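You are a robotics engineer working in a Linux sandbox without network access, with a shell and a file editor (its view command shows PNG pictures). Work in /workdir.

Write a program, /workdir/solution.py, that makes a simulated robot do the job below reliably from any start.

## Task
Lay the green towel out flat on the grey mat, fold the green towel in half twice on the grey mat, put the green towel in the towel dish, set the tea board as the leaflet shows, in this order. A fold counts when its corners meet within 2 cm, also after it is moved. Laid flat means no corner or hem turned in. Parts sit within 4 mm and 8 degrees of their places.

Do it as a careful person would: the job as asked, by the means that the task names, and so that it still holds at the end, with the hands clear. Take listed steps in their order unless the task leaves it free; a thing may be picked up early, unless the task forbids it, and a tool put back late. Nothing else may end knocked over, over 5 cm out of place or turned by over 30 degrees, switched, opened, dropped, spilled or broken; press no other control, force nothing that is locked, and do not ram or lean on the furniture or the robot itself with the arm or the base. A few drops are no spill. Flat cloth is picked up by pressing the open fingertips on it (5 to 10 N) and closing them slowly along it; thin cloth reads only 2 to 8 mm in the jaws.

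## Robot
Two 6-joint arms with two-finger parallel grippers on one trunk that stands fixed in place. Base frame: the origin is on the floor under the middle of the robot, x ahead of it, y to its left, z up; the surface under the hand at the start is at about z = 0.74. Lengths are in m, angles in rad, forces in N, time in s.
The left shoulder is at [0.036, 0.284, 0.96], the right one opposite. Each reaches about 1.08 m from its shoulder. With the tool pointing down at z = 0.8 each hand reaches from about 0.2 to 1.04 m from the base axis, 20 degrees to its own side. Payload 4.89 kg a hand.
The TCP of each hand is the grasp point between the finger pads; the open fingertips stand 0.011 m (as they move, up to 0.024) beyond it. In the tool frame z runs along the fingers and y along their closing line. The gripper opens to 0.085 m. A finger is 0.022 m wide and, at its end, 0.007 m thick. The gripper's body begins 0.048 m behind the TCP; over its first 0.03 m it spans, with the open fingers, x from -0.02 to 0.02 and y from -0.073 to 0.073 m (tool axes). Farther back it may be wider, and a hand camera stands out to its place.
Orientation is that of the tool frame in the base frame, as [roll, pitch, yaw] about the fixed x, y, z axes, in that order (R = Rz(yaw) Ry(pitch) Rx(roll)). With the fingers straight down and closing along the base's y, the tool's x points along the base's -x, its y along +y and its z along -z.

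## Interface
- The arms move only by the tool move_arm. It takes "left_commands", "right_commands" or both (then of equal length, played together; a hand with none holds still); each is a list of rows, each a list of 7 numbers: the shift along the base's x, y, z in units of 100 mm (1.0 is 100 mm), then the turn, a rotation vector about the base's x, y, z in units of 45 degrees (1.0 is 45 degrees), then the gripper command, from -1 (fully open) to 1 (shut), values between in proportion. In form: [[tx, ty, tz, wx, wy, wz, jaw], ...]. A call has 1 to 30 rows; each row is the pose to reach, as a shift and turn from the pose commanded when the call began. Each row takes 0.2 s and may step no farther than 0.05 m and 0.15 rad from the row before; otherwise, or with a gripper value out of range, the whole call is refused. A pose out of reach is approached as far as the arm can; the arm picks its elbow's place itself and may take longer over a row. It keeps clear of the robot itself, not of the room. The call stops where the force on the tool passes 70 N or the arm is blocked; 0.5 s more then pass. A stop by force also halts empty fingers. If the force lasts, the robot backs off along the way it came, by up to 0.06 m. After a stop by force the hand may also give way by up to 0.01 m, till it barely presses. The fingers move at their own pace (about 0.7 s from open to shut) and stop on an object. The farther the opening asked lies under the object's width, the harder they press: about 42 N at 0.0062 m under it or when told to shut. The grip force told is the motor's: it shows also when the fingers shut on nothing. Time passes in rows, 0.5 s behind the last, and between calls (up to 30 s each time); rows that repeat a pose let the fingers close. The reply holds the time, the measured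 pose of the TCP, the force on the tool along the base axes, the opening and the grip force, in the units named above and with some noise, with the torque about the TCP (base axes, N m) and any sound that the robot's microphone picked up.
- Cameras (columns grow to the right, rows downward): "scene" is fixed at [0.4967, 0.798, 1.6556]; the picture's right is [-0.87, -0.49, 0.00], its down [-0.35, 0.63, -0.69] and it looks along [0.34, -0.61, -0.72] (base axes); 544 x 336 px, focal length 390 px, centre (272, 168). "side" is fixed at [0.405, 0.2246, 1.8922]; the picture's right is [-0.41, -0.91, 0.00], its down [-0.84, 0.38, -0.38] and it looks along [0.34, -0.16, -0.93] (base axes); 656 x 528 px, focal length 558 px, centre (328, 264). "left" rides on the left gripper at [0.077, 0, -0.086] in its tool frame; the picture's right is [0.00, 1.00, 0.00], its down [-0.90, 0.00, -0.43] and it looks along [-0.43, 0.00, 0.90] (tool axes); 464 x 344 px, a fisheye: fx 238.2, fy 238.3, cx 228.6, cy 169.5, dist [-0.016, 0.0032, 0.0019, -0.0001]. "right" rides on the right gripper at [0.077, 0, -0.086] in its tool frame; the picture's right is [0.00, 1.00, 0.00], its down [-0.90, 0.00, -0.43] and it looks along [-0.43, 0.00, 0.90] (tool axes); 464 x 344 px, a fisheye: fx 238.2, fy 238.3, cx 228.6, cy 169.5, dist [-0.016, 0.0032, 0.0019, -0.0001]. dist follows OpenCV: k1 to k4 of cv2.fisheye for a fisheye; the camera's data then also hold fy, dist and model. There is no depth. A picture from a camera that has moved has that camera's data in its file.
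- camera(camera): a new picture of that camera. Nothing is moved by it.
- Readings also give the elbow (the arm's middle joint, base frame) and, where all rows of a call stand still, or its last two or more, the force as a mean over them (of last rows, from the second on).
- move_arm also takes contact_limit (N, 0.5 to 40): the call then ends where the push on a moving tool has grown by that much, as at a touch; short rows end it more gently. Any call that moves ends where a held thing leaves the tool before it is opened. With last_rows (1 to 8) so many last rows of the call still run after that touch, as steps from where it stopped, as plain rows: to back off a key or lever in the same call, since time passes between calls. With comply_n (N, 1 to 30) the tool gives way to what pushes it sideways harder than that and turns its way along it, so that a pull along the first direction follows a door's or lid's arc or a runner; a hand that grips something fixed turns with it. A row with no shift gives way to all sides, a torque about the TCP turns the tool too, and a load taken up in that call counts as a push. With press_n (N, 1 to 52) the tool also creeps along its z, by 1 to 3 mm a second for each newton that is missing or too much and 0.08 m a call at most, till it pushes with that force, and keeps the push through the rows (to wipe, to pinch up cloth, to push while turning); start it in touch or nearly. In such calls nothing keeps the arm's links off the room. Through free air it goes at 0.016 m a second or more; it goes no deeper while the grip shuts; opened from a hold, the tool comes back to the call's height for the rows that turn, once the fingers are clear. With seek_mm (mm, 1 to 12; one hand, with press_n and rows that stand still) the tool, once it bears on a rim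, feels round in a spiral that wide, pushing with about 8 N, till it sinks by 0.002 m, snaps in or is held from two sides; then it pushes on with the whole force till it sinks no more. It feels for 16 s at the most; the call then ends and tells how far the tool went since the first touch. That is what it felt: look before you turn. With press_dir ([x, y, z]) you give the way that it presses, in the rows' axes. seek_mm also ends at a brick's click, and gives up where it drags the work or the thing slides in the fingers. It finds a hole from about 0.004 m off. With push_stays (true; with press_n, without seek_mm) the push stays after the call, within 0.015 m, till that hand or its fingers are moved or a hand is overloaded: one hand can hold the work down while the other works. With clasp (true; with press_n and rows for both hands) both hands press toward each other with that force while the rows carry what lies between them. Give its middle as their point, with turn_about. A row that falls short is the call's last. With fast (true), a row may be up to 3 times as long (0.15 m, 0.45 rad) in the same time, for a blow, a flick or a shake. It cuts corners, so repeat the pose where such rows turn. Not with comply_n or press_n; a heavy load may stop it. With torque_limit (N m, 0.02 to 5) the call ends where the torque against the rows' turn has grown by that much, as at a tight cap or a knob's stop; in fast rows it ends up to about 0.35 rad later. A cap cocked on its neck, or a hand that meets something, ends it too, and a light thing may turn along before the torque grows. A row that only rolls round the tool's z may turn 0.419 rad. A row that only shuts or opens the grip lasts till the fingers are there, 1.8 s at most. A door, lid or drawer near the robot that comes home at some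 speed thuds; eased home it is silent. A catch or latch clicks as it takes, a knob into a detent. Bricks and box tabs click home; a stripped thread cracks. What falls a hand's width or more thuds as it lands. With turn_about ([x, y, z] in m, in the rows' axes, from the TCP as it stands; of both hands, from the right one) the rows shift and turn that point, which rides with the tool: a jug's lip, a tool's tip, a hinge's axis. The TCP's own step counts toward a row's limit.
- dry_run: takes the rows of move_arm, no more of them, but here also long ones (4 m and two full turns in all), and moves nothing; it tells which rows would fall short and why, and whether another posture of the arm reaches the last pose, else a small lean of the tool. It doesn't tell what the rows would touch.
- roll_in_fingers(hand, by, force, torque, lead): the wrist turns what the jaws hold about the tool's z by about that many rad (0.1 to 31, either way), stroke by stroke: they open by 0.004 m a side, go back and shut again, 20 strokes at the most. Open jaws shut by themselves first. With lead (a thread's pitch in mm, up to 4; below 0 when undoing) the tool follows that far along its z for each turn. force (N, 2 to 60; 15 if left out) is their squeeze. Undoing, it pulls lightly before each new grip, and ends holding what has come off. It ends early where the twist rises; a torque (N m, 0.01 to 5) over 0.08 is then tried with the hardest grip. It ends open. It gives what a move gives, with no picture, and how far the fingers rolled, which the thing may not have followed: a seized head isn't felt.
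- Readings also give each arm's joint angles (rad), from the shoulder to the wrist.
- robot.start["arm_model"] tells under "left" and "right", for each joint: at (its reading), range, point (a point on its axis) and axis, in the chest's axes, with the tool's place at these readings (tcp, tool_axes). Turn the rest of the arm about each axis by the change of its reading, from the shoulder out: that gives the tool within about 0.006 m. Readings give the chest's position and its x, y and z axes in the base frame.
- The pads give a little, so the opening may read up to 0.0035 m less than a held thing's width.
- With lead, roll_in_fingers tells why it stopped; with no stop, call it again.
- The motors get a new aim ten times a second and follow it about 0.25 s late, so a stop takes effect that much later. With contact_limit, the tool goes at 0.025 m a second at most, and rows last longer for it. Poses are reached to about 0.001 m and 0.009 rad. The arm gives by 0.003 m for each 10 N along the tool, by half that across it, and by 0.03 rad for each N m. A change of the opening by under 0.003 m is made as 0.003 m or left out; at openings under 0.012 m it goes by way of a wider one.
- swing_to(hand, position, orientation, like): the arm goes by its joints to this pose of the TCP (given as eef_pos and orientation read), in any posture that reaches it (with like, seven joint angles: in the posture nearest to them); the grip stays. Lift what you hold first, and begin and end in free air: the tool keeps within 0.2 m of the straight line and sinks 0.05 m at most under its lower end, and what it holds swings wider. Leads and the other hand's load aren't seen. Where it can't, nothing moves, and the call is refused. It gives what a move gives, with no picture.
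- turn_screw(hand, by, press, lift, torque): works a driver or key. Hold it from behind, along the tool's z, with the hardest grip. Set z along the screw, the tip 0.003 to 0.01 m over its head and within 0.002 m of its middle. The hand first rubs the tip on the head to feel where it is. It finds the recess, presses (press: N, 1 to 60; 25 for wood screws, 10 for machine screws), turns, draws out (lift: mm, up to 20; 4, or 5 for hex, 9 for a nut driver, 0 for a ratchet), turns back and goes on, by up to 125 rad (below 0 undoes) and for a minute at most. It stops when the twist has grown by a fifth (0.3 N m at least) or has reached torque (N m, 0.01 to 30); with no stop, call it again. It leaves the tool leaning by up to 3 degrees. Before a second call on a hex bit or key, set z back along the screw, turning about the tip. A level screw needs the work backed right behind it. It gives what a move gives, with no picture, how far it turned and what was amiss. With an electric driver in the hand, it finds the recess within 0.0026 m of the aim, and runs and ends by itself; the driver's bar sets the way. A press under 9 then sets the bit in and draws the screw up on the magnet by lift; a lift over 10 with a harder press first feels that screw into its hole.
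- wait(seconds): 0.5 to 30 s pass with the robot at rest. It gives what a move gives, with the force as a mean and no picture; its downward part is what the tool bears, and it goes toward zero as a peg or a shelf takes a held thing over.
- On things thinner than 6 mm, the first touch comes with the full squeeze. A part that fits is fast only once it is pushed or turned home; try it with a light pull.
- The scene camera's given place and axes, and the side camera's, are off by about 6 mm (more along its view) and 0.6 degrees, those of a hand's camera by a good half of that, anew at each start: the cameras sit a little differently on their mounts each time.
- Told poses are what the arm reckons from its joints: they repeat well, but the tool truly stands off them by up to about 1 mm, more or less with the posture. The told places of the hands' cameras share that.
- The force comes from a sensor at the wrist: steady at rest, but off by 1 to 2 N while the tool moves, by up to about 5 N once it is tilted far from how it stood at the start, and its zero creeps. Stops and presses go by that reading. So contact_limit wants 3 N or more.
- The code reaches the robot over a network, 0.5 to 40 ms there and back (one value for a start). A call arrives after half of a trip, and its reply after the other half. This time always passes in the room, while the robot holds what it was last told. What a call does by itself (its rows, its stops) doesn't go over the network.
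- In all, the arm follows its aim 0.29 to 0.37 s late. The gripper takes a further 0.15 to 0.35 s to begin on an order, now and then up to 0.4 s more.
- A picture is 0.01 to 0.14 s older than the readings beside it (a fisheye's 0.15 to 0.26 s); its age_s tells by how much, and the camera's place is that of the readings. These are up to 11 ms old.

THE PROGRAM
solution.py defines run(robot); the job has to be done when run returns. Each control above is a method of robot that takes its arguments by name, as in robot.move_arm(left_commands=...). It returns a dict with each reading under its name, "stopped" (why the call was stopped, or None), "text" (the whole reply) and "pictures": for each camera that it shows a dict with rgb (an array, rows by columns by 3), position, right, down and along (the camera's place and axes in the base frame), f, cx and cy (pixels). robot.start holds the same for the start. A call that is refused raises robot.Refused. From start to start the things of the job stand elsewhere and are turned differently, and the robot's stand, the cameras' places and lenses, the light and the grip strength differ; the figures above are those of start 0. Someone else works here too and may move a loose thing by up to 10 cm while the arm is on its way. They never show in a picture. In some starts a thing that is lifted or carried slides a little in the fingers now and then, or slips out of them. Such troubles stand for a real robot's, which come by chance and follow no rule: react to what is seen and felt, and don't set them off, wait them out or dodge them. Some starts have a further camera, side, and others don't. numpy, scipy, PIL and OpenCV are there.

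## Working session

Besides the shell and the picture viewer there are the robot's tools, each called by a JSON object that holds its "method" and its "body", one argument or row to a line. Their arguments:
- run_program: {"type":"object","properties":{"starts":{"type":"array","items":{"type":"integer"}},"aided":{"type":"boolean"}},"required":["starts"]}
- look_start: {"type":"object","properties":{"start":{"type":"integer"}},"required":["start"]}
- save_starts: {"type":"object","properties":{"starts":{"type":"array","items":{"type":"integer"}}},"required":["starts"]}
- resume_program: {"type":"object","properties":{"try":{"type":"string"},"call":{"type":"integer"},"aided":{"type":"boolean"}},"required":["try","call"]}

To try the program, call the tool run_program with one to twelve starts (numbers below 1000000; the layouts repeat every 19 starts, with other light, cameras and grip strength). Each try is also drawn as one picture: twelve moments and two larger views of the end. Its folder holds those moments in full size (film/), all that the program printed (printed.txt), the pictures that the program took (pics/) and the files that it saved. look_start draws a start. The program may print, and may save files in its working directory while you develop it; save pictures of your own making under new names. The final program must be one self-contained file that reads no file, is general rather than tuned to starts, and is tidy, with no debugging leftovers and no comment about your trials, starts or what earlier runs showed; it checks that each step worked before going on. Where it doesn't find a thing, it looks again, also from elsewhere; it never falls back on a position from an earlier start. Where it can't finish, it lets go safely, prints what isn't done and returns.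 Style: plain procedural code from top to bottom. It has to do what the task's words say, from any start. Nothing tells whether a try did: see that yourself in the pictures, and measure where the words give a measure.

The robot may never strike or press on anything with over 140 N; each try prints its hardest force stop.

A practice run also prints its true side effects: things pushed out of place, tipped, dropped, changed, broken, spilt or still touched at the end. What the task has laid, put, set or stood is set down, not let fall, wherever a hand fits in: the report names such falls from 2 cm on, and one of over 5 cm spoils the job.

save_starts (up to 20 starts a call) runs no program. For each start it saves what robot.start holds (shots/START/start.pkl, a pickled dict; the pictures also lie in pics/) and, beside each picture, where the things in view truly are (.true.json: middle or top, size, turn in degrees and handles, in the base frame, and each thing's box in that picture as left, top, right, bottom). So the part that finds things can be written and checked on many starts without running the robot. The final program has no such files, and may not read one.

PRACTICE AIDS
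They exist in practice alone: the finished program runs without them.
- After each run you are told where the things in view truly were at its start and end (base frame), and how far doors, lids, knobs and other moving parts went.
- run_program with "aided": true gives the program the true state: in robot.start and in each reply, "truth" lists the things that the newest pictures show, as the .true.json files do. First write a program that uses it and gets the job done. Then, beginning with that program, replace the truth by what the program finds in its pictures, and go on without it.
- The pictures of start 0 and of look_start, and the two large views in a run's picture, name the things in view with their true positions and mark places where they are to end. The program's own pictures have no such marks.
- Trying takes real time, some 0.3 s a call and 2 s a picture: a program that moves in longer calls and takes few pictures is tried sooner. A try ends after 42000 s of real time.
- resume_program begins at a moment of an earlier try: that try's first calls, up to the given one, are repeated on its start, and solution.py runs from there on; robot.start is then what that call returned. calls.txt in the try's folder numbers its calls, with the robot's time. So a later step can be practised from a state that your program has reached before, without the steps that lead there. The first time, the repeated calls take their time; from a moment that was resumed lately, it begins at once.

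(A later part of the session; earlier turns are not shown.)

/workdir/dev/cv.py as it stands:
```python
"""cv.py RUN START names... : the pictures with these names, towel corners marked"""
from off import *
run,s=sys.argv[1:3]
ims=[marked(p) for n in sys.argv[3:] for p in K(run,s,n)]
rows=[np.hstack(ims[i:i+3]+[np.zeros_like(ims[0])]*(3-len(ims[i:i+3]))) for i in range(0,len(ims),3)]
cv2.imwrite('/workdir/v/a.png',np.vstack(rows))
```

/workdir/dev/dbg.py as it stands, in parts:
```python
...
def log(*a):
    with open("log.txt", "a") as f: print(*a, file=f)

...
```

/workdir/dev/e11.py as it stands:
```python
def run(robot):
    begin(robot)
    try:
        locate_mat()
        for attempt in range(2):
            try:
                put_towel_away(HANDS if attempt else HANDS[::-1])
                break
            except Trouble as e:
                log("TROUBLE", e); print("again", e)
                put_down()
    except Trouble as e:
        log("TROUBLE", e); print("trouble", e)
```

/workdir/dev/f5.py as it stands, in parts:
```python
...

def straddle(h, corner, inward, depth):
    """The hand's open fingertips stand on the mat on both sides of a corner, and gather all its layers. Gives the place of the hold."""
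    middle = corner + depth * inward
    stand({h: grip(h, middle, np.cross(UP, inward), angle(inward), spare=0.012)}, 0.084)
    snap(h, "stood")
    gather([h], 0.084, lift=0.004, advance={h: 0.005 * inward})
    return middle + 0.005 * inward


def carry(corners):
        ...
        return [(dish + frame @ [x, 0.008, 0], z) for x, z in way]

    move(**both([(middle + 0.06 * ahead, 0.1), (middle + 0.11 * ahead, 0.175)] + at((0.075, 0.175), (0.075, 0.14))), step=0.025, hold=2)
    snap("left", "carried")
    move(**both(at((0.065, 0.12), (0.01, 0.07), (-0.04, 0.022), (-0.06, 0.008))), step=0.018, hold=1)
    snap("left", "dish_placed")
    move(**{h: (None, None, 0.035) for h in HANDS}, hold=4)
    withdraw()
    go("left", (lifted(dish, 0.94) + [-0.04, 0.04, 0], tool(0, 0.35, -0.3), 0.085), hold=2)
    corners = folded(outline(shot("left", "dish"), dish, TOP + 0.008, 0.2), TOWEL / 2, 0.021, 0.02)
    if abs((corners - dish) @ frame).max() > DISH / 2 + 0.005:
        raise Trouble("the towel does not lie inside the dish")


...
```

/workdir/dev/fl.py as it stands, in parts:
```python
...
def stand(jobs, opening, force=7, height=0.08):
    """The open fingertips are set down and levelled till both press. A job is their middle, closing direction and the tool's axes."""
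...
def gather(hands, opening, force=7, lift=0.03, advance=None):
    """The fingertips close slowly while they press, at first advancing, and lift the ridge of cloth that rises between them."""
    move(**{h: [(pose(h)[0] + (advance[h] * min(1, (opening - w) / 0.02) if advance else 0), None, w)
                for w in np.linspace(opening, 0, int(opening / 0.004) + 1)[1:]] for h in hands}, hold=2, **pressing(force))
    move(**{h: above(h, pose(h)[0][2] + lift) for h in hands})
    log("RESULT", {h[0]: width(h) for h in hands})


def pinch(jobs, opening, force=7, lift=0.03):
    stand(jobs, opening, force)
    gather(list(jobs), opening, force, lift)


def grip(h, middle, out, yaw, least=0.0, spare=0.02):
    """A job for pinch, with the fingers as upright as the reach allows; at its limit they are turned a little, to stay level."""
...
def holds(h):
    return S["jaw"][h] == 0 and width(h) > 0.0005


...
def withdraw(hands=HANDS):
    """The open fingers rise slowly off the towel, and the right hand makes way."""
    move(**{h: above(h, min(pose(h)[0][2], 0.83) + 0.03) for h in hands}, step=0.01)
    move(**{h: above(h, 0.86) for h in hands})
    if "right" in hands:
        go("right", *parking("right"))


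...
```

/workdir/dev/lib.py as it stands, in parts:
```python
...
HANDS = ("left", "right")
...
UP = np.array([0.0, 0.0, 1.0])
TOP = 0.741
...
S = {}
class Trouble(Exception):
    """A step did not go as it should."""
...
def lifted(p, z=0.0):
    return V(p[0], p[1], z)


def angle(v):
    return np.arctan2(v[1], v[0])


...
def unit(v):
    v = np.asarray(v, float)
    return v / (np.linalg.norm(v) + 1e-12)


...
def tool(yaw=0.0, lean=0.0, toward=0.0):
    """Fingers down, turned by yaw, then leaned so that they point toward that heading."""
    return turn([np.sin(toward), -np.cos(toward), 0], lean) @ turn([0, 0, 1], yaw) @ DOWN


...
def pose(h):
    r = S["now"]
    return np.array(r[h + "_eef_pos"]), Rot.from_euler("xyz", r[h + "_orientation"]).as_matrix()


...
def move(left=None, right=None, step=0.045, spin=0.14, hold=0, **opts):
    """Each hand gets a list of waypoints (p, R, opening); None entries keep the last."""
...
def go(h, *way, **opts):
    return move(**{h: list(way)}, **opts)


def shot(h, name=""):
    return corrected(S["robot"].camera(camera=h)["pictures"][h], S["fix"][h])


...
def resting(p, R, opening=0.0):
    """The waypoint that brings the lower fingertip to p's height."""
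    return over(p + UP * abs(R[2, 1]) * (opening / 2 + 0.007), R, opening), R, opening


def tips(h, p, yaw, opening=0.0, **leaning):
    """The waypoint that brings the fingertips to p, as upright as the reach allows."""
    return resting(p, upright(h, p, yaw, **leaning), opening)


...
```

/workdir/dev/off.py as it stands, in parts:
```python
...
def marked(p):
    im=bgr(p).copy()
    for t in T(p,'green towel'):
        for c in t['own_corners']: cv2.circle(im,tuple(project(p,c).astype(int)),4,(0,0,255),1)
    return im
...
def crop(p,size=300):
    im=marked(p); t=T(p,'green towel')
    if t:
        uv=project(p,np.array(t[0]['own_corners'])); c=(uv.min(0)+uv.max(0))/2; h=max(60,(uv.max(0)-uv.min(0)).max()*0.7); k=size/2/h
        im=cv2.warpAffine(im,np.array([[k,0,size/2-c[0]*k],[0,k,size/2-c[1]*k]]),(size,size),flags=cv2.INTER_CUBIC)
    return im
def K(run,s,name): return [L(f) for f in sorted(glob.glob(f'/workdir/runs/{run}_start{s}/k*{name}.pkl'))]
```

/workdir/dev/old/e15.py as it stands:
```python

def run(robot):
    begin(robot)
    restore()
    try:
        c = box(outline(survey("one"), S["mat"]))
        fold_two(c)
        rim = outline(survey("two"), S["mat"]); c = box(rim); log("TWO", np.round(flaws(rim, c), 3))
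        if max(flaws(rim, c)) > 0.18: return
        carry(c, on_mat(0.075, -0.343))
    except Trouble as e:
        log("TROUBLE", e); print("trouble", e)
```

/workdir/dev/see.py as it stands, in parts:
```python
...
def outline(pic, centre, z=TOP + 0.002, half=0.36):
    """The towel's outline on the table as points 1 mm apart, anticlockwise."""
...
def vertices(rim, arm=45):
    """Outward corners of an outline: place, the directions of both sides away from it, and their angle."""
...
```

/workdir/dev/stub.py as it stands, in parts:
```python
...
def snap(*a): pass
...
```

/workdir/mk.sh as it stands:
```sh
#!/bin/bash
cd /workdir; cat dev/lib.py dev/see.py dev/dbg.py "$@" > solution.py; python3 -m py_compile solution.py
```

View /workdir/v/a.png

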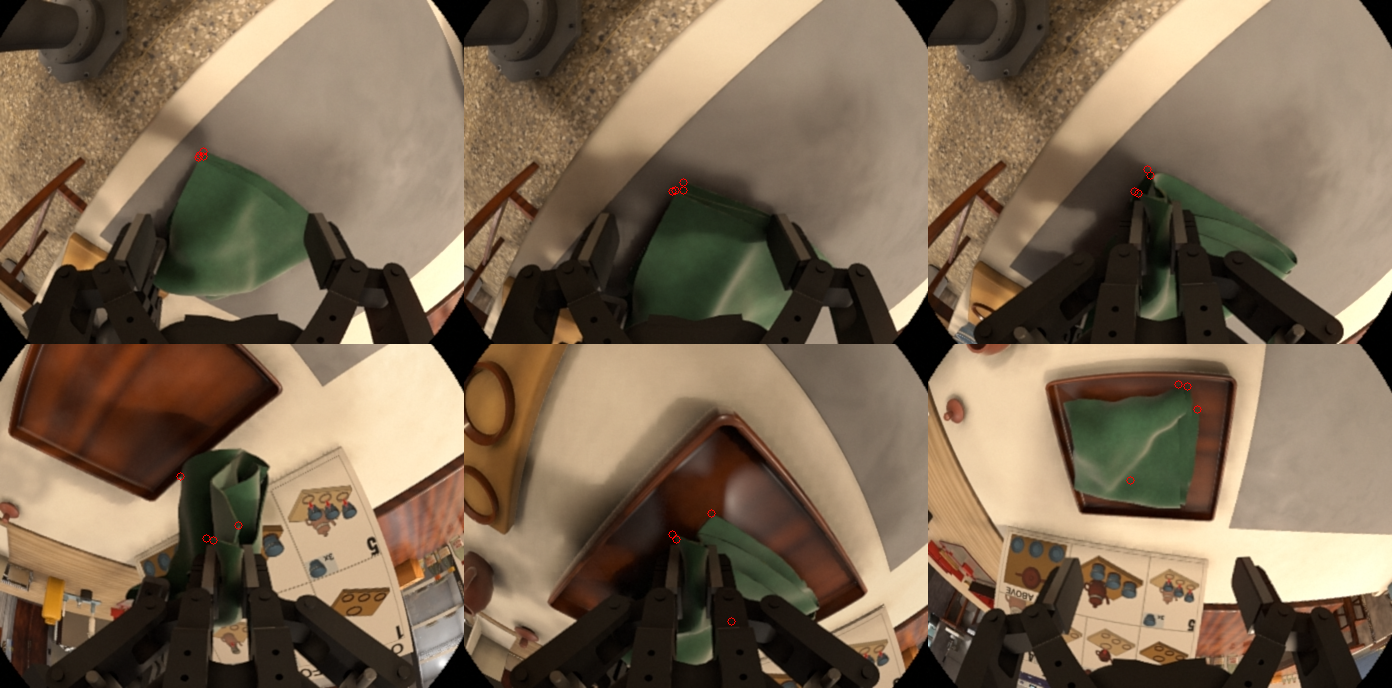

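```bash
cd /workdir; python3 - <<'E'
s=open('dev/f5.py').read()
a=s.index('def straddle('); b=s.index('    go("left", (lifted(dish, 0.94)')
s=s[:a]+'''def straddle(h, middle, inward):
    """The hand's open fingertips stand on the mat on both sides of a corner, and gather all its layers."""
    stand({h: grip(h, middle, np.cross(UP, inward), angle(inward), spare=0.012)}, 0.08)
    snap(h, "stood")
    gather([h], 0.08, lift=0.004)


def carry(corners):
    """Each hand straddles a near corner of the folded towel. They set its crease down at the dish's far side and lay it in."""
    across = unit(corners[3] - corners[0])
    ahead = np.cross(across, UP)
    sides = {"left": 1, "right": -1}
    inward = {h: unit(ahead - k * across) for h, k in sides.items()}
    ends = {"left": corners[3] + 0.024 * inward["left"]}
    straddle("left", ends["left"], inward["left"])
    snap("left", "gathered")
    go("left", resting(lifted(ends["left"], TOP + 0.006), tool(angle(inward["left"]), 0.25, -np.pi / 2)))
    go("right", tips("right", lifted(corners[0], TOP + 0.08) + 0.025 * inward["right"], angle(inward["right"]), 0.084), hold=2)
    rim = outline(shot("right", "corner"), corners[0], half=0.15)
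    tip = min(vertices(rim), key=lambda v: np.linalg.norm(v["p"] - corners[0]))
    log("tip moved", (tip["p"] - corners[0]).round(3), tip["angle"].round(2), angle(tip["before"]).round(2), angle(tip["after"]).round(2))
    inward["right"] = unit(tip["before"] + tip["after"])
    ends["right"] = tip["p"] + 0.019 * inward["right"]
    straddle("right", ends["right"], inward["right"])
    snap("left", "lifted"); snap("right", "lifted")
    if not all(map(holds, HANDS)):
        raise Trouble("the folded towel could not be pinched")
    middle = (ends["left"] + ends["right"]) / 2
    dish, frame = S["dish"]
    half = np.linalg.norm(ends["left"] - ends["right"]) / 2

    def both(way, opening=0.0):
        return {h: [tips(h, lifted(p, TOP + z) + k * half * frame[:, 1], angle(frame[:, 0]) - k * np.pi / 4, opening, level=0.3, least=0.2) for p, z in way] for h, k in sides.items()}

    def at(*way):
        return [(dish + frame @ [x, 0.0, 0], z) for x, z in way]

    move(**both([(middle + 0.06 * ahead, 0.1), (middle + 0.11 * ahead, 0.175)] + at((0.075, 0.175), (0.075, 0.14))), step=0.025, hold=2)
    snap("left", "carried"); snap("right", "carried")
    move(**both(at((0.065, 0.12), (0.01, 0.07), (-0.04, 0.022), (-0.06, 0.008))), step=0.018, hold=1)
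    snap("left", "dish_placed")
    for h in ("right", "left"):
        if h == "left":
            go(h, tips(h, lifted(dish + frame @ [-0.06, 0.06, 0], TOP + 0.008), angle(frame[:, 0]) - np.pi / 4), step=0.006)
        go(h, (None, None, 0.035), hold=4)
        snap("left", "opened")
        go(h, (pose(h)[0] + 0.016 * UP,), (None, None, 0.07), step=0.006, hold=4)
        withdraw([h])
'''+s[b:]
open('dev/f5.py','w').write(s)
E
./mk.sh dev/fl.py dev/f5.py dev/e15.py; cat > rv.sh <<'E'
#!/bin/bash
# rv.sh START names... : log and pictures of the newest try of that start
cd /workdir; s=$1; shift; R=$(ls -d runs/*_start$s | tail -1); echo $R; grep -v "flicker\|dishlook\|^dish\|^start" $R/log.txt | sed 's/open [0-9.]* own//; s/towel //; s/0\.\([0-9]\)/.\1/g; s/, /,/g' | cut -c1-200; rm -f v/a.png; python3 dev/cv.py $(basename $R | cut -c1-3) $s "$@"
E
chmod +x rv.sh
```

```text
(no output)
```

{"method": "resume_program", "body": {
  "try": "068_start65",
  "call": 163,
  "aided": true
}}

```text
start 65: the program ran to its end; ended at 398 s after 42 calls; force stops 0; side effects: none; picture: runs/072_start65/film.png
truly, at the start (base frame, m): green towel middle [0.936, -0.315, 0.76], its own corners [[0.973, -0.251, 0.741], [1.013, -0.382, 0.741], [0.925, -0.319, 0.785], [0.909, -0.203, 0.742]], 25% lying open; grey mat top [0.81, 0.27, 0.741], turned -90.0 degrees; towel dish top [0.885, -0.073, 0.744], turned -90.0 degrees; tea board middle [0.652, -0.04, 0.75], turned 97.0 degrees; clay teapot middle [0.702, -0.227, 0.766], turned -98.0 degrees; tea strainer middle [0.684, -0.373, 0.759], turned -75.0 degrees; teapot lid middle [0.789, -0.361, 0.756], turned -102.0 degrees; tasting cup middle [0.613, -0.198, 0.757], turned 180.0 degrees; tasting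 cup middle [0.611, -0.284, 0.757], turned 61.0 degrees; tasting cup middle [0.617, -0.379, 0.757], turned -81.0 degrees; leaflet middle [0.57, -0.547, 0.873], turned 0.0 degrees; brown sugar jar middle [0.605, -0.705, 0.807], turned 0.0 degrees; towel dish middle [0.885, -0.073, 0.75], turned -90.0 degrees
truly, at the end (base frame, m): green towel middle [0.876, -0.078, 0.753], its own corners [[0.812, -0.002, 0.756], [0.811, -0.003, 0.753], [0.811, -0.002, 0.751], [0.856, -0.077, 0.745]], 24% lying open; grey mat top [0.81, 0.27, 0.741], turned -90.0 degrees; towel dish top [0.885, -0.073, 0.744], turned -90.0 degrees; tea board middle [0.652, -0.04, 0.75], turned 97.0 degrees; clay teapot middle [0.702, -0.227, 0.766], turned -98.0 degrees; tea strainer middle [0.684, -0.373, 0.759], turned -75.0 degrees; teapot lid middle [0.789, -0.361, 0.756], turned -102.0 degrees; tasting cup middle [0.613, -0.198, 0.757], turned 180.0 degrees; tasting cup middle [0.611, -0.284, 0.757], turned 61.0 degrees; tasting cup middle [0.617, -0.379, 0.757], turned -81.0 degrees; towel dish middle [0.885, -0.073, 0.75], turned -90.0 degrees; leaflet middle [1.177, -0.181, 0.873], turned -97.0 degrees
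trouble the corners of the folded towel do not meet
```

```bash
cd /workdir; ./rv.sh 65 gathered corner right_stood right_lifted carried opened left_dish
```

```text
runs/072_start65
   two  [[.616,.234,.747],[.618,.241,.746],[.621,.246,.746],[.623,.235,.742]] top .769 spread .013 k2
FOLDED [.157 .158] blunt .009 [.698 .168 0.   ]
   share l .47 F11.5 rise.0 z.7411 lean.00
   stood  [[.616,.234,.747],[.618,.241,.746],[.621,.246,.746],[.623,.235,.742]] top .769 spread .013 k3
RESULT {'l': .0036}
   gathered  [[.628,.236,.768],[.626,.24,.76],[.624,.239,.757],[.627,.239,.742]] top .774 spread .026 k4
   corner  [[.637,.234,.775],[.634,.236,.766],[.633,.235,.763],[.634,.24,.742]] top .786 spread .034 k5
tip moved [.001 .023 0.   ] 1.65 1.44 -.21
   share r .30 F7.5 rise.0 z.7413 lean.00
   stood  [[.637,.234,.775],[.634,.236,.766],[.633,.235,.763],[.634,.24,.742]] top .787 spread .034 k6
RESULT {'r': .0044}
   lifted  [[.637,.233,.774],[.634,.235,.765],[.633,.234,.763],[.626,.226,.742]] top .79 spread .035 k7
   lifted  [[.637,.233,.774],[.634,.235,.765],[.633,.234,.763],[.626,.226,.742]] top .79 spread .035 k8
   carried  [[.951,-.012,.906],[.951,-.01,.898],[.951,-.012,.894],[.971,-.083,.82]] top .933 spread .113 k9
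   carried  [[.951,-.012,.906],[.951,-.01,.898],[.951,-.012,.894],[.971,-.083,.82]] top .933 spread .113 k10
   dish_placed  [[.821,-.017,.774],[.82,-.013,.766],[.819,-.015,.763],[.853,-.081,.745]] top .806 spread .078 k11
   opened  [[.821,-.017,.774],[.82,-.013,.766],[.819,-.014,.763],[.853,-.081,.745]] top .801 spread .078 k12
   opened  [[.812,-.007,.763],[.815,-.005,.762],[.814,-.001,.752],[.856,-.077,.745]] top .781 spread .087 k13
   dish  [[.812,-.002,.756],[.811,-.003,.753],[.811,-.002,.751],[.856,-.077,.745]] top .775 spread .088 k14
FOLDED [.151 .141] blunt .014 [ .884 -.081  0.   ]
TROUBLE the corners of the folded do not meet
```

View /workdir/v/a.png

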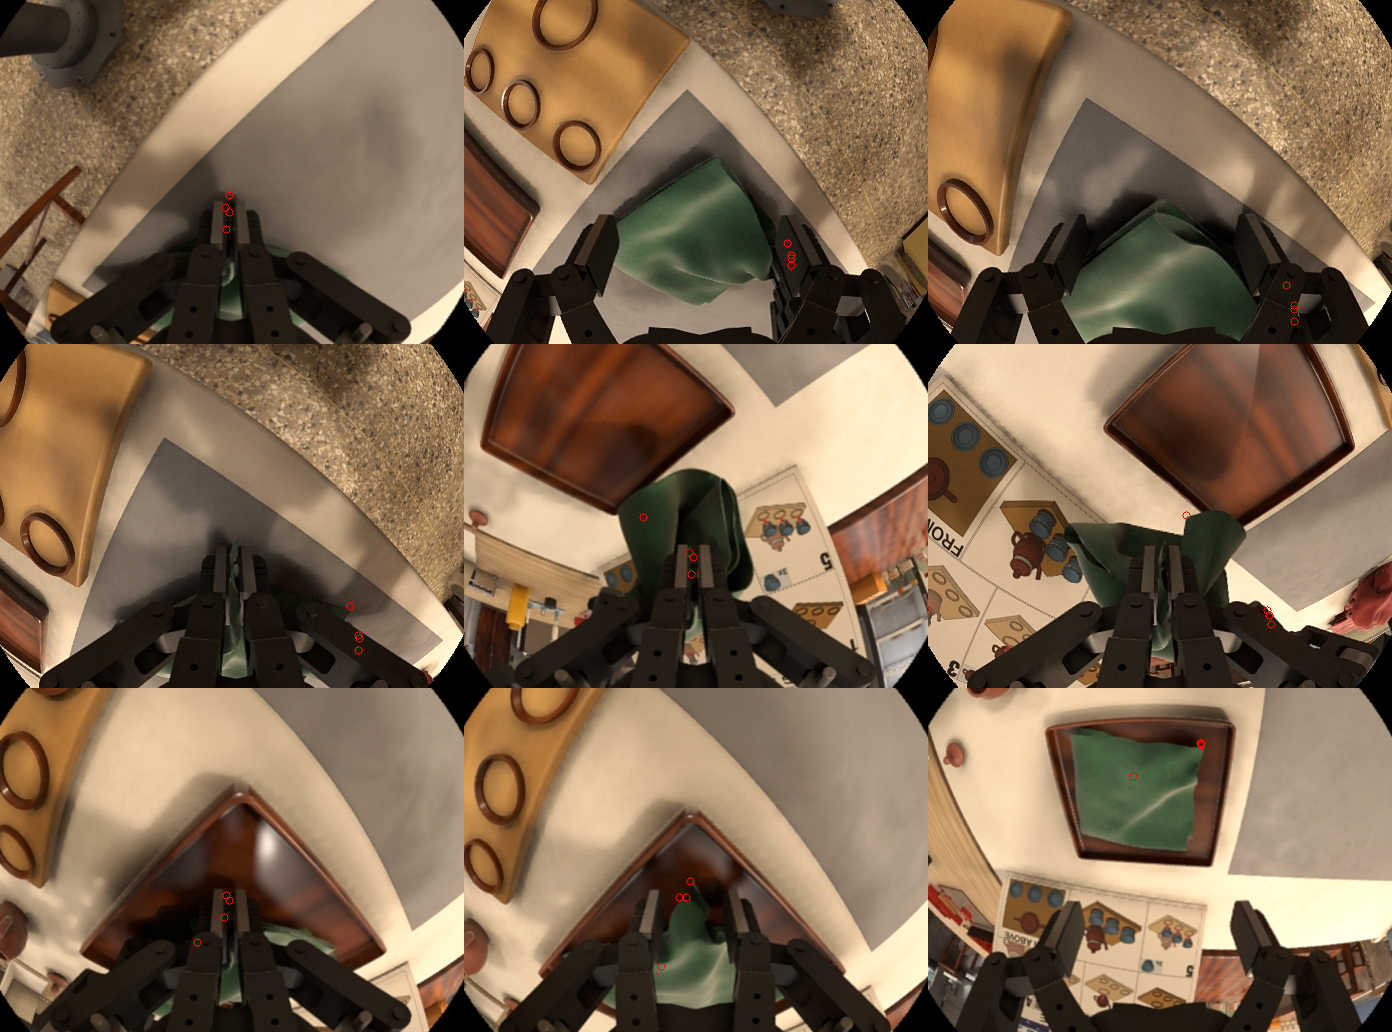

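```bash
cd /workdir; python3 - <<'E'
s=open('dev/f5.py').read()
s=s.replace('''def straddle(h, middle, inward):''','''def straddle(h, middle, inward, opening=0.08):''')
s=s.replace('''spare=0.012)}, 0.08)
    snap(h, "stood")
    gather([h], 0.08, lift=0.004)''','''spare=0.012)}, opening, height=0.025 if opening < 0.08 else 0.08)
    snap(h, "stood")
    gather([h], opening, lift=0.004)''')
s=s.replace('''    snap("left", "gathered")
''','''    for attempt in range(2):
        go("left", tips("left", lifted(ends["left"], TOP + 0.05) + 0.012 * inward["left"], angle(inward["left"])), step=0.02, hold=2)
        snap("left", "gathered")
        go("left", tips("left", lifted(ends["left"], TOP + 0.005), angle(inward["left"])), step=0.02)
        if attempt:
            break
        go("left", tips("left", lifted(ends["left"], TOP + 0.005), angle(inward["left"]), 0.044), hold=3)
        ends["left"] = ends["left"] + 0.008 * inward["left"]
        straddle("left", ends["left"], inward["left"], 0.044)
''')
open('dev/f5.py','w').write(s)
E
./mk.sh dev/fl.py dev/f5.py dev/e15.py
```

```text
(no output)
```

{"method": "resume_program", "body": {
  "try": "068_start65",
  "call": 163,
  "aided": true
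}}

```text
start 65: the program ran to its end; ended at 417 s after 54 calls; force stops 0; side effects: none; picture: runs/073_start65/film.png
truly, at the start (base frame, m): green towel middle [0.936, -0.315, 0.76], its own corners [[0.973, -0.251, 0.741], [1.013, -0.382, 0.741], [0.925, -0.319, 0.785], [0.909, -0.203, 0.742]], 25% lying open; grey mat top [0.81, 0.27, 0.741], turned -90.0 degrees; towel dish top [0.885, -0.073, 0.744], turned -90.0 degrees; tea board middle [0.652, -0.04, 0.75], turned 97.0 degrees; clay teapot middle [0.702, -0.227, 0.766], turned -98.0 degrees; tea strainer middle [0.684, -0.373, 0.759], turned -75.0 degrees; teapot lid middle [0.789, -0.361, 0.756], turned -102.0 degrees; tasting cup middle [0.613, -0.198, 0.757], turned 180.0 degrees; tasting cup middle [0.611, -0.284, 0.757], turned 61.0 degrees; tasting cup middle [0.617, -0.379, 0.757], turned -81.0 degrees; leaflet middle [0.57, -0.547, 0.873], turned 0.0 degrees; brown sugar jar middle [0.605, -0.705, 0.807], turned 0.0 degrees; towel dish middle [0.885, -0.073, 0.75], turned -90.0 degrees
truly, at the end (base frame, m): green towel middle [0.879, -0.069, 0.756], its own corners [[0.798, -0.012, 0.762], [0.816, 0.0, 0.752], [0.822, 0.013, 0.754], [0.915, -0.1, 0.745]], 22% lying open; grey mat top [0.81, 0.27, 0.741], turned -90.0 degrees; towel dish top [0.885, -0.073, 0.744], turned -90.0 degrees; tea board middle [0.652, -0.04, 0.75], turned 97.0 degrees; clay teapot middle [0.702, -0.227, 0.766], turned -98.0 degrees; tea strainer middle [0.684, -0.373, 0.759], turned -75.0 degrees; teapot lid middle [0.789, -0.361, 0.756], turned -102.0 degrees; tasting cup middle [0.613, -0.198, 0.757], turned 180.0 degrees; tasting cup middle [0.611, -0.284, 0.757], turned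 61.0 degrees; tasting cup middle [0.617, -0.379, 0.757], turned -81.0 degrees; towel dish middle [0.885, -0.073, 0.75], turned -90.0 degrees; leaflet middle [1.177, -0.181, 0.873], turned -97.0 degrees
trouble the corners of the folded towel do not meet
```

```bash
cd /workdir; ./rv.sh 65 gathered left_stood left_carried left_dish
```

```text
runs/073_start65
   two  [[.616,.234,.747],[.618,.241,.746],[.621,.246,.746],[.623,.235,.742]] top .769 spread .013 k2
FOLDED [.157 .158] blunt .009 [.698 .168 0.   ]
   share l .54 F14.3 rise.0 z.7409 lean.00
   stood  [[.616,.234,.747],[.619,.241,.746],[.621,.246,.746],[.623,.235,.742]] top .769 spread .013 k3
RESULT {'l': .004}
   gathered  [[.639,.224,.817],[.634,.227,.812],[.632,.23,.803],[.627,.238,.742]] top .826 spread .077 k4
   share l -.55 F7.8 rise.0 z.7423 lean.01
   stood  [[.624,.224,.778],[.618,.223,.761],[.624,.236,.757],[.623,.238,.742]] top .778 spread .039 k5
RESULT {'l': .0044}
   gathered  [[.647,.213,.843],[.64,.222,.812],[.638,.227,.811],[.625,.24,.742]] top .843 spread .107 k6
   corner  [[.645,.227,.8],[.639,.227,.767],[.637,.231,.765],[.623,.24,.742]] top .8 spread .063 k7
tip moved [-.001  .023  0.   ] 1.59 1.46 -.13
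   share r -.10 F6.4 rise.0 z.7415 lean.00
   stood  [[.645,.227,.8],[.638,.227,.768],[.637,.231,.765],[.623,.24,.742]] top .8 spread .063 k8
RESULT {'r': .0108}
   lifted  [[.645,.227,.8],[.639,.227,.767],[.637,.231,.765],[.613,.222,.742]] top .8 spread .066 k9
   lifted  [[.645,.227,.8],[.639,.227,.767],[.637,.231,.765],[.613,.222,.742]] top .8 spread .066 k10
   carried  [[.942,-.017,.932],[.948,-.017,.9],[.948,-.013,.897],[.958,-.124,.771]] top .932 spread .194 k11
   carried  [[.942,-.017,.932],[.948,-.017,.9],[.948,-.013,.897],[.958,-.124,.771]] top .932 spread .194 k12
   dish_placed  [[.82,-.024,.802],[.818,-.02,.77],[.817,-.015,.767],[.917,-.105,.745]] top .802 spread .139 k13
   opened  [[.82,-.024,.802],[.818,-.02,.769],[.817,-.015,.767],[.918,-.105,.745]] top .802 spread .139 k14
   opened  [[.809,-.01,.791],[.806,-.007,.761],[.813,.003,.759],[.915,-.1,.745]] top .791 spread .146 k15
   dish  [[.798,-.012,.762],[.816,.0,.752],[.822,.013,.754],[.915,-.1,.745]] top .782 spread .147 k16
FOLDED [.146 .139] blunt .012 [ .882 -.072  0.   ]
TROUBLE the corners of the folded do not meet
```

View /workdir/v/a.png

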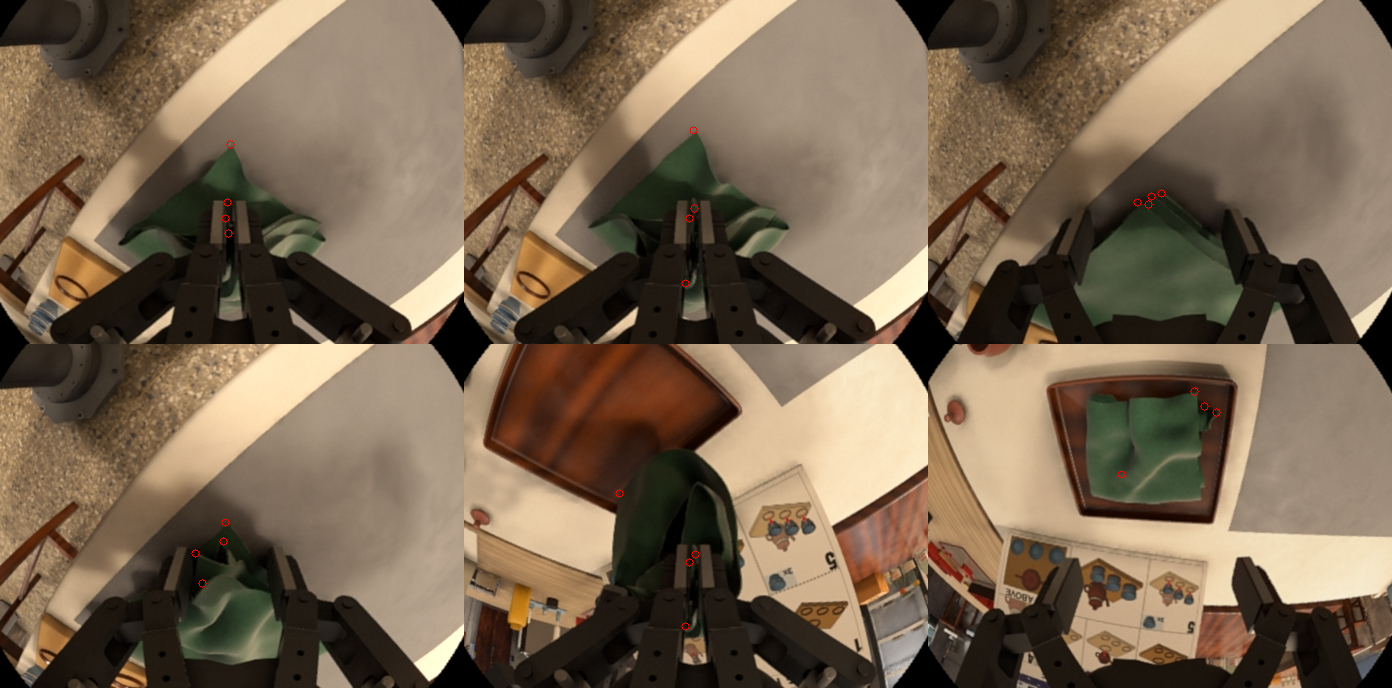

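```bash
cd /workdir; cp dev/f5.py dev/old/f5_A2.py; python3 - <<'E'
s=open('dev/f5.py').read()
a=s.index('def straddle('); b=s.index('    go("left", (lifted(dish, 0.94)')
s=s[:a]+'''def carry(corners):
    """The left hand gathers the closed corner of the folded towel and draws it over the rim into the dish, all layers trailing."""
    inward = unit(corners[3] - corners[1])
    start = corners[1] + 0.016 * inward
    pinch({"left": grip("left", start, np.cross(UP, inward), angle(inward))}, 0.072, lift=0.004)
    snap("left", "lifted")
    if not holds("left"):
        raise Trouble("the folded towel could not be pinched")
    dish, frame = S["dish"]
    goal, yaw = dish + frame @ [0.068, -0.068, 0], angle(frame @ [-1, 1, 0])
    way = [tips("left", lifted(start + (goal - start) * t, TOP + z), yaw, level=0.75, spare=0.008) for t, z in ((0.04, 0.03), (0.12, 0.05), (0.45, 0.055), (0.8, 0.04), (0.92, 0.025), (1, 0.009))]
    for w in way[:3], way[3:]:
        go("left", *w, step=0.012, hold=1)
        snap("left", "carried"); snap("scene", "carried")
    go("left", (None, None, 0.035), hold=4)
    withdraw(["left"])
'''+s[b:]
open('dev/f5.py','w').write(s)
E
./mk.sh dev/fl.py dev/f5.py dev/e15.py; cat > dev/cv.py <<'E'
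"""cv.py RUN START names... : the pictures with these names, towel corners marked"""
from off import *
run,s=sys.argv[1:3]
ims=[marked(p) if 'dist' in p else cv2.resize(crop(p,344),(464,344)) for n in sys.argv[3:] for p in K(run,s,n)]
rows=[np.hstack(ims[i:i+3]+[np.zeros_like(ims[0])]*(3-len(ims[i:i+3]))) for i in range(0,len(ims),3)]
cv2.imwrite('/workdir/v/a.png',np.vstack(rows))
E
```

```text
(no output)
```

{"method": "resume_program", "body": {
  "try": "068_start65",
  "call": 163,
  "aided": true
}}

```text
start 65: the program ran to its end; ended at 377 s after 23 calls; force stops 0; side effects: none; picture: runs/074_start65/film.png
truly, at the start (base frame, m): green towel middle [0.936, -0.315, 0.76], its own corners [[0.973, -0.251, 0.741], [1.013, -0.382, 0.741], [0.925, -0.319, 0.785], [0.909, -0.203, 0.742]], 25% lying open; grey mat top [0.81, 0.27, 0.741], turned -90.0 degrees; towel dish top [0.885, -0.073, 0.744], turned -90.0 degrees; tea board middle [0.652, -0.04, 0.75], turned 97.0 degrees; clay teapot middle [0.702, -0.227, 0.766], turned -98.0 degrees; tea strainer middle [0.684, -0.373, 0.759], turned -75.0 degrees; teapot lid middle [0.789, -0.361, 0.756], turned -102.0 degrees; tasting cup middle [0.613, -0.198, 0.757], turned 180.0 degrees; tasting cup middle [0.611, -0.284, 0.757], turned 61.0 degrees; tasting cup middle [0.617, -0.379, 0.757], turned -81.0 degrees; leaflet middle [0.57, -0.547, 0.873], turned 0.0 degrees; brown sugar jar middle [0.605, -0.705, 0.807], turned 0.0 degrees; towel dish middle [0.885, -0.073, 0.75], turned -90.0 degrees
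truly, at the end (base frame, m): green towel middle [0.886, -0.069, 0.749], its own corners [[0.815, 0.01, 0.751], [0.815, 0.011, 0.75], [0.818, 0.014, 0.749], [0.821, 0.011, 0.745]], 25% lying open; grey mat top [0.81, 0.27, 0.741], turned -90.0 degrees; towel dish top [0.885, -0.073, 0.744], turned -90.0 degrees; tea board middle [0.652, -0.04, 0.75], turned 97.0 degrees; clay teapot middle [0.702, -0.227, 0.766], turned -98.0 degrees; tea strainer middle [0.684, -0.373, 0.759], turned -75.0 degrees; teapot lid middle [0.789, -0.361, 0.756], turned -102.0 degrees; tasting cup middle [0.613, -0.198, 0.757], turned 180.0 degrees; tasting cup middle [0.611, -0.284, 0.757], turned 61.0 degrees; tasting cup middle [0.617, -0.379, 0.757], turned -81.0 degrees; towel dish middle [0.885, -0.073, 0.75], turned -90.0 degrees; leaflet middle [1.177, -0.181, 0.873], turned -97.0 degrees
```

```bash
cd /workdir; ./rv.sh 65 scene_carried left_dish
```

```text
runs/074_start65
   two  [[.616,.234,.747],[.618,.241,.746],[.621,.246,.746],[.623,.235,.742]] top .769 spread .013 k2
FOLDED [.157 .158] blunt .009 [.698 .168 0.   ]
   share l .41 F4.9 rise.0 z.7407 lean.00
RESULT {'l': .004}
   lifted  [[.616,.232,.746],[.618,.239,.745],[.62,.244,.745],[.624,.234,.742]] top .771 spread .013 k3
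   carried  [[.724,.121,.746],[.727,.128,.746],[.73,.132,.746],[.731,.124,.742]] top .824 spread .013 k4
   carried  [[.724,.121,.746],[.727,.128,.746],[.73,.132,.746],[.731,.124,.742]] top .824 spread .013 k5
   carried  [[.815,.01,.751],[.815,.011,.749],[.818,.014,.749],[.821,.011,.745]] top .771 spread .009 k6
   carried  [[.815,.01,.751],[.815,.011,.749],[.818,.014,.749],[.821,.011,.745]] top .771 spread .009 k7
   dish  [[.815,.01,.751],[.815,.011,.75],[.818,.014,.749],[.821,.011,.745]] top .77 spread .009 k8
FOLDED [.159 .155] blunt .008 [ .89  -.069  0.   ]
```

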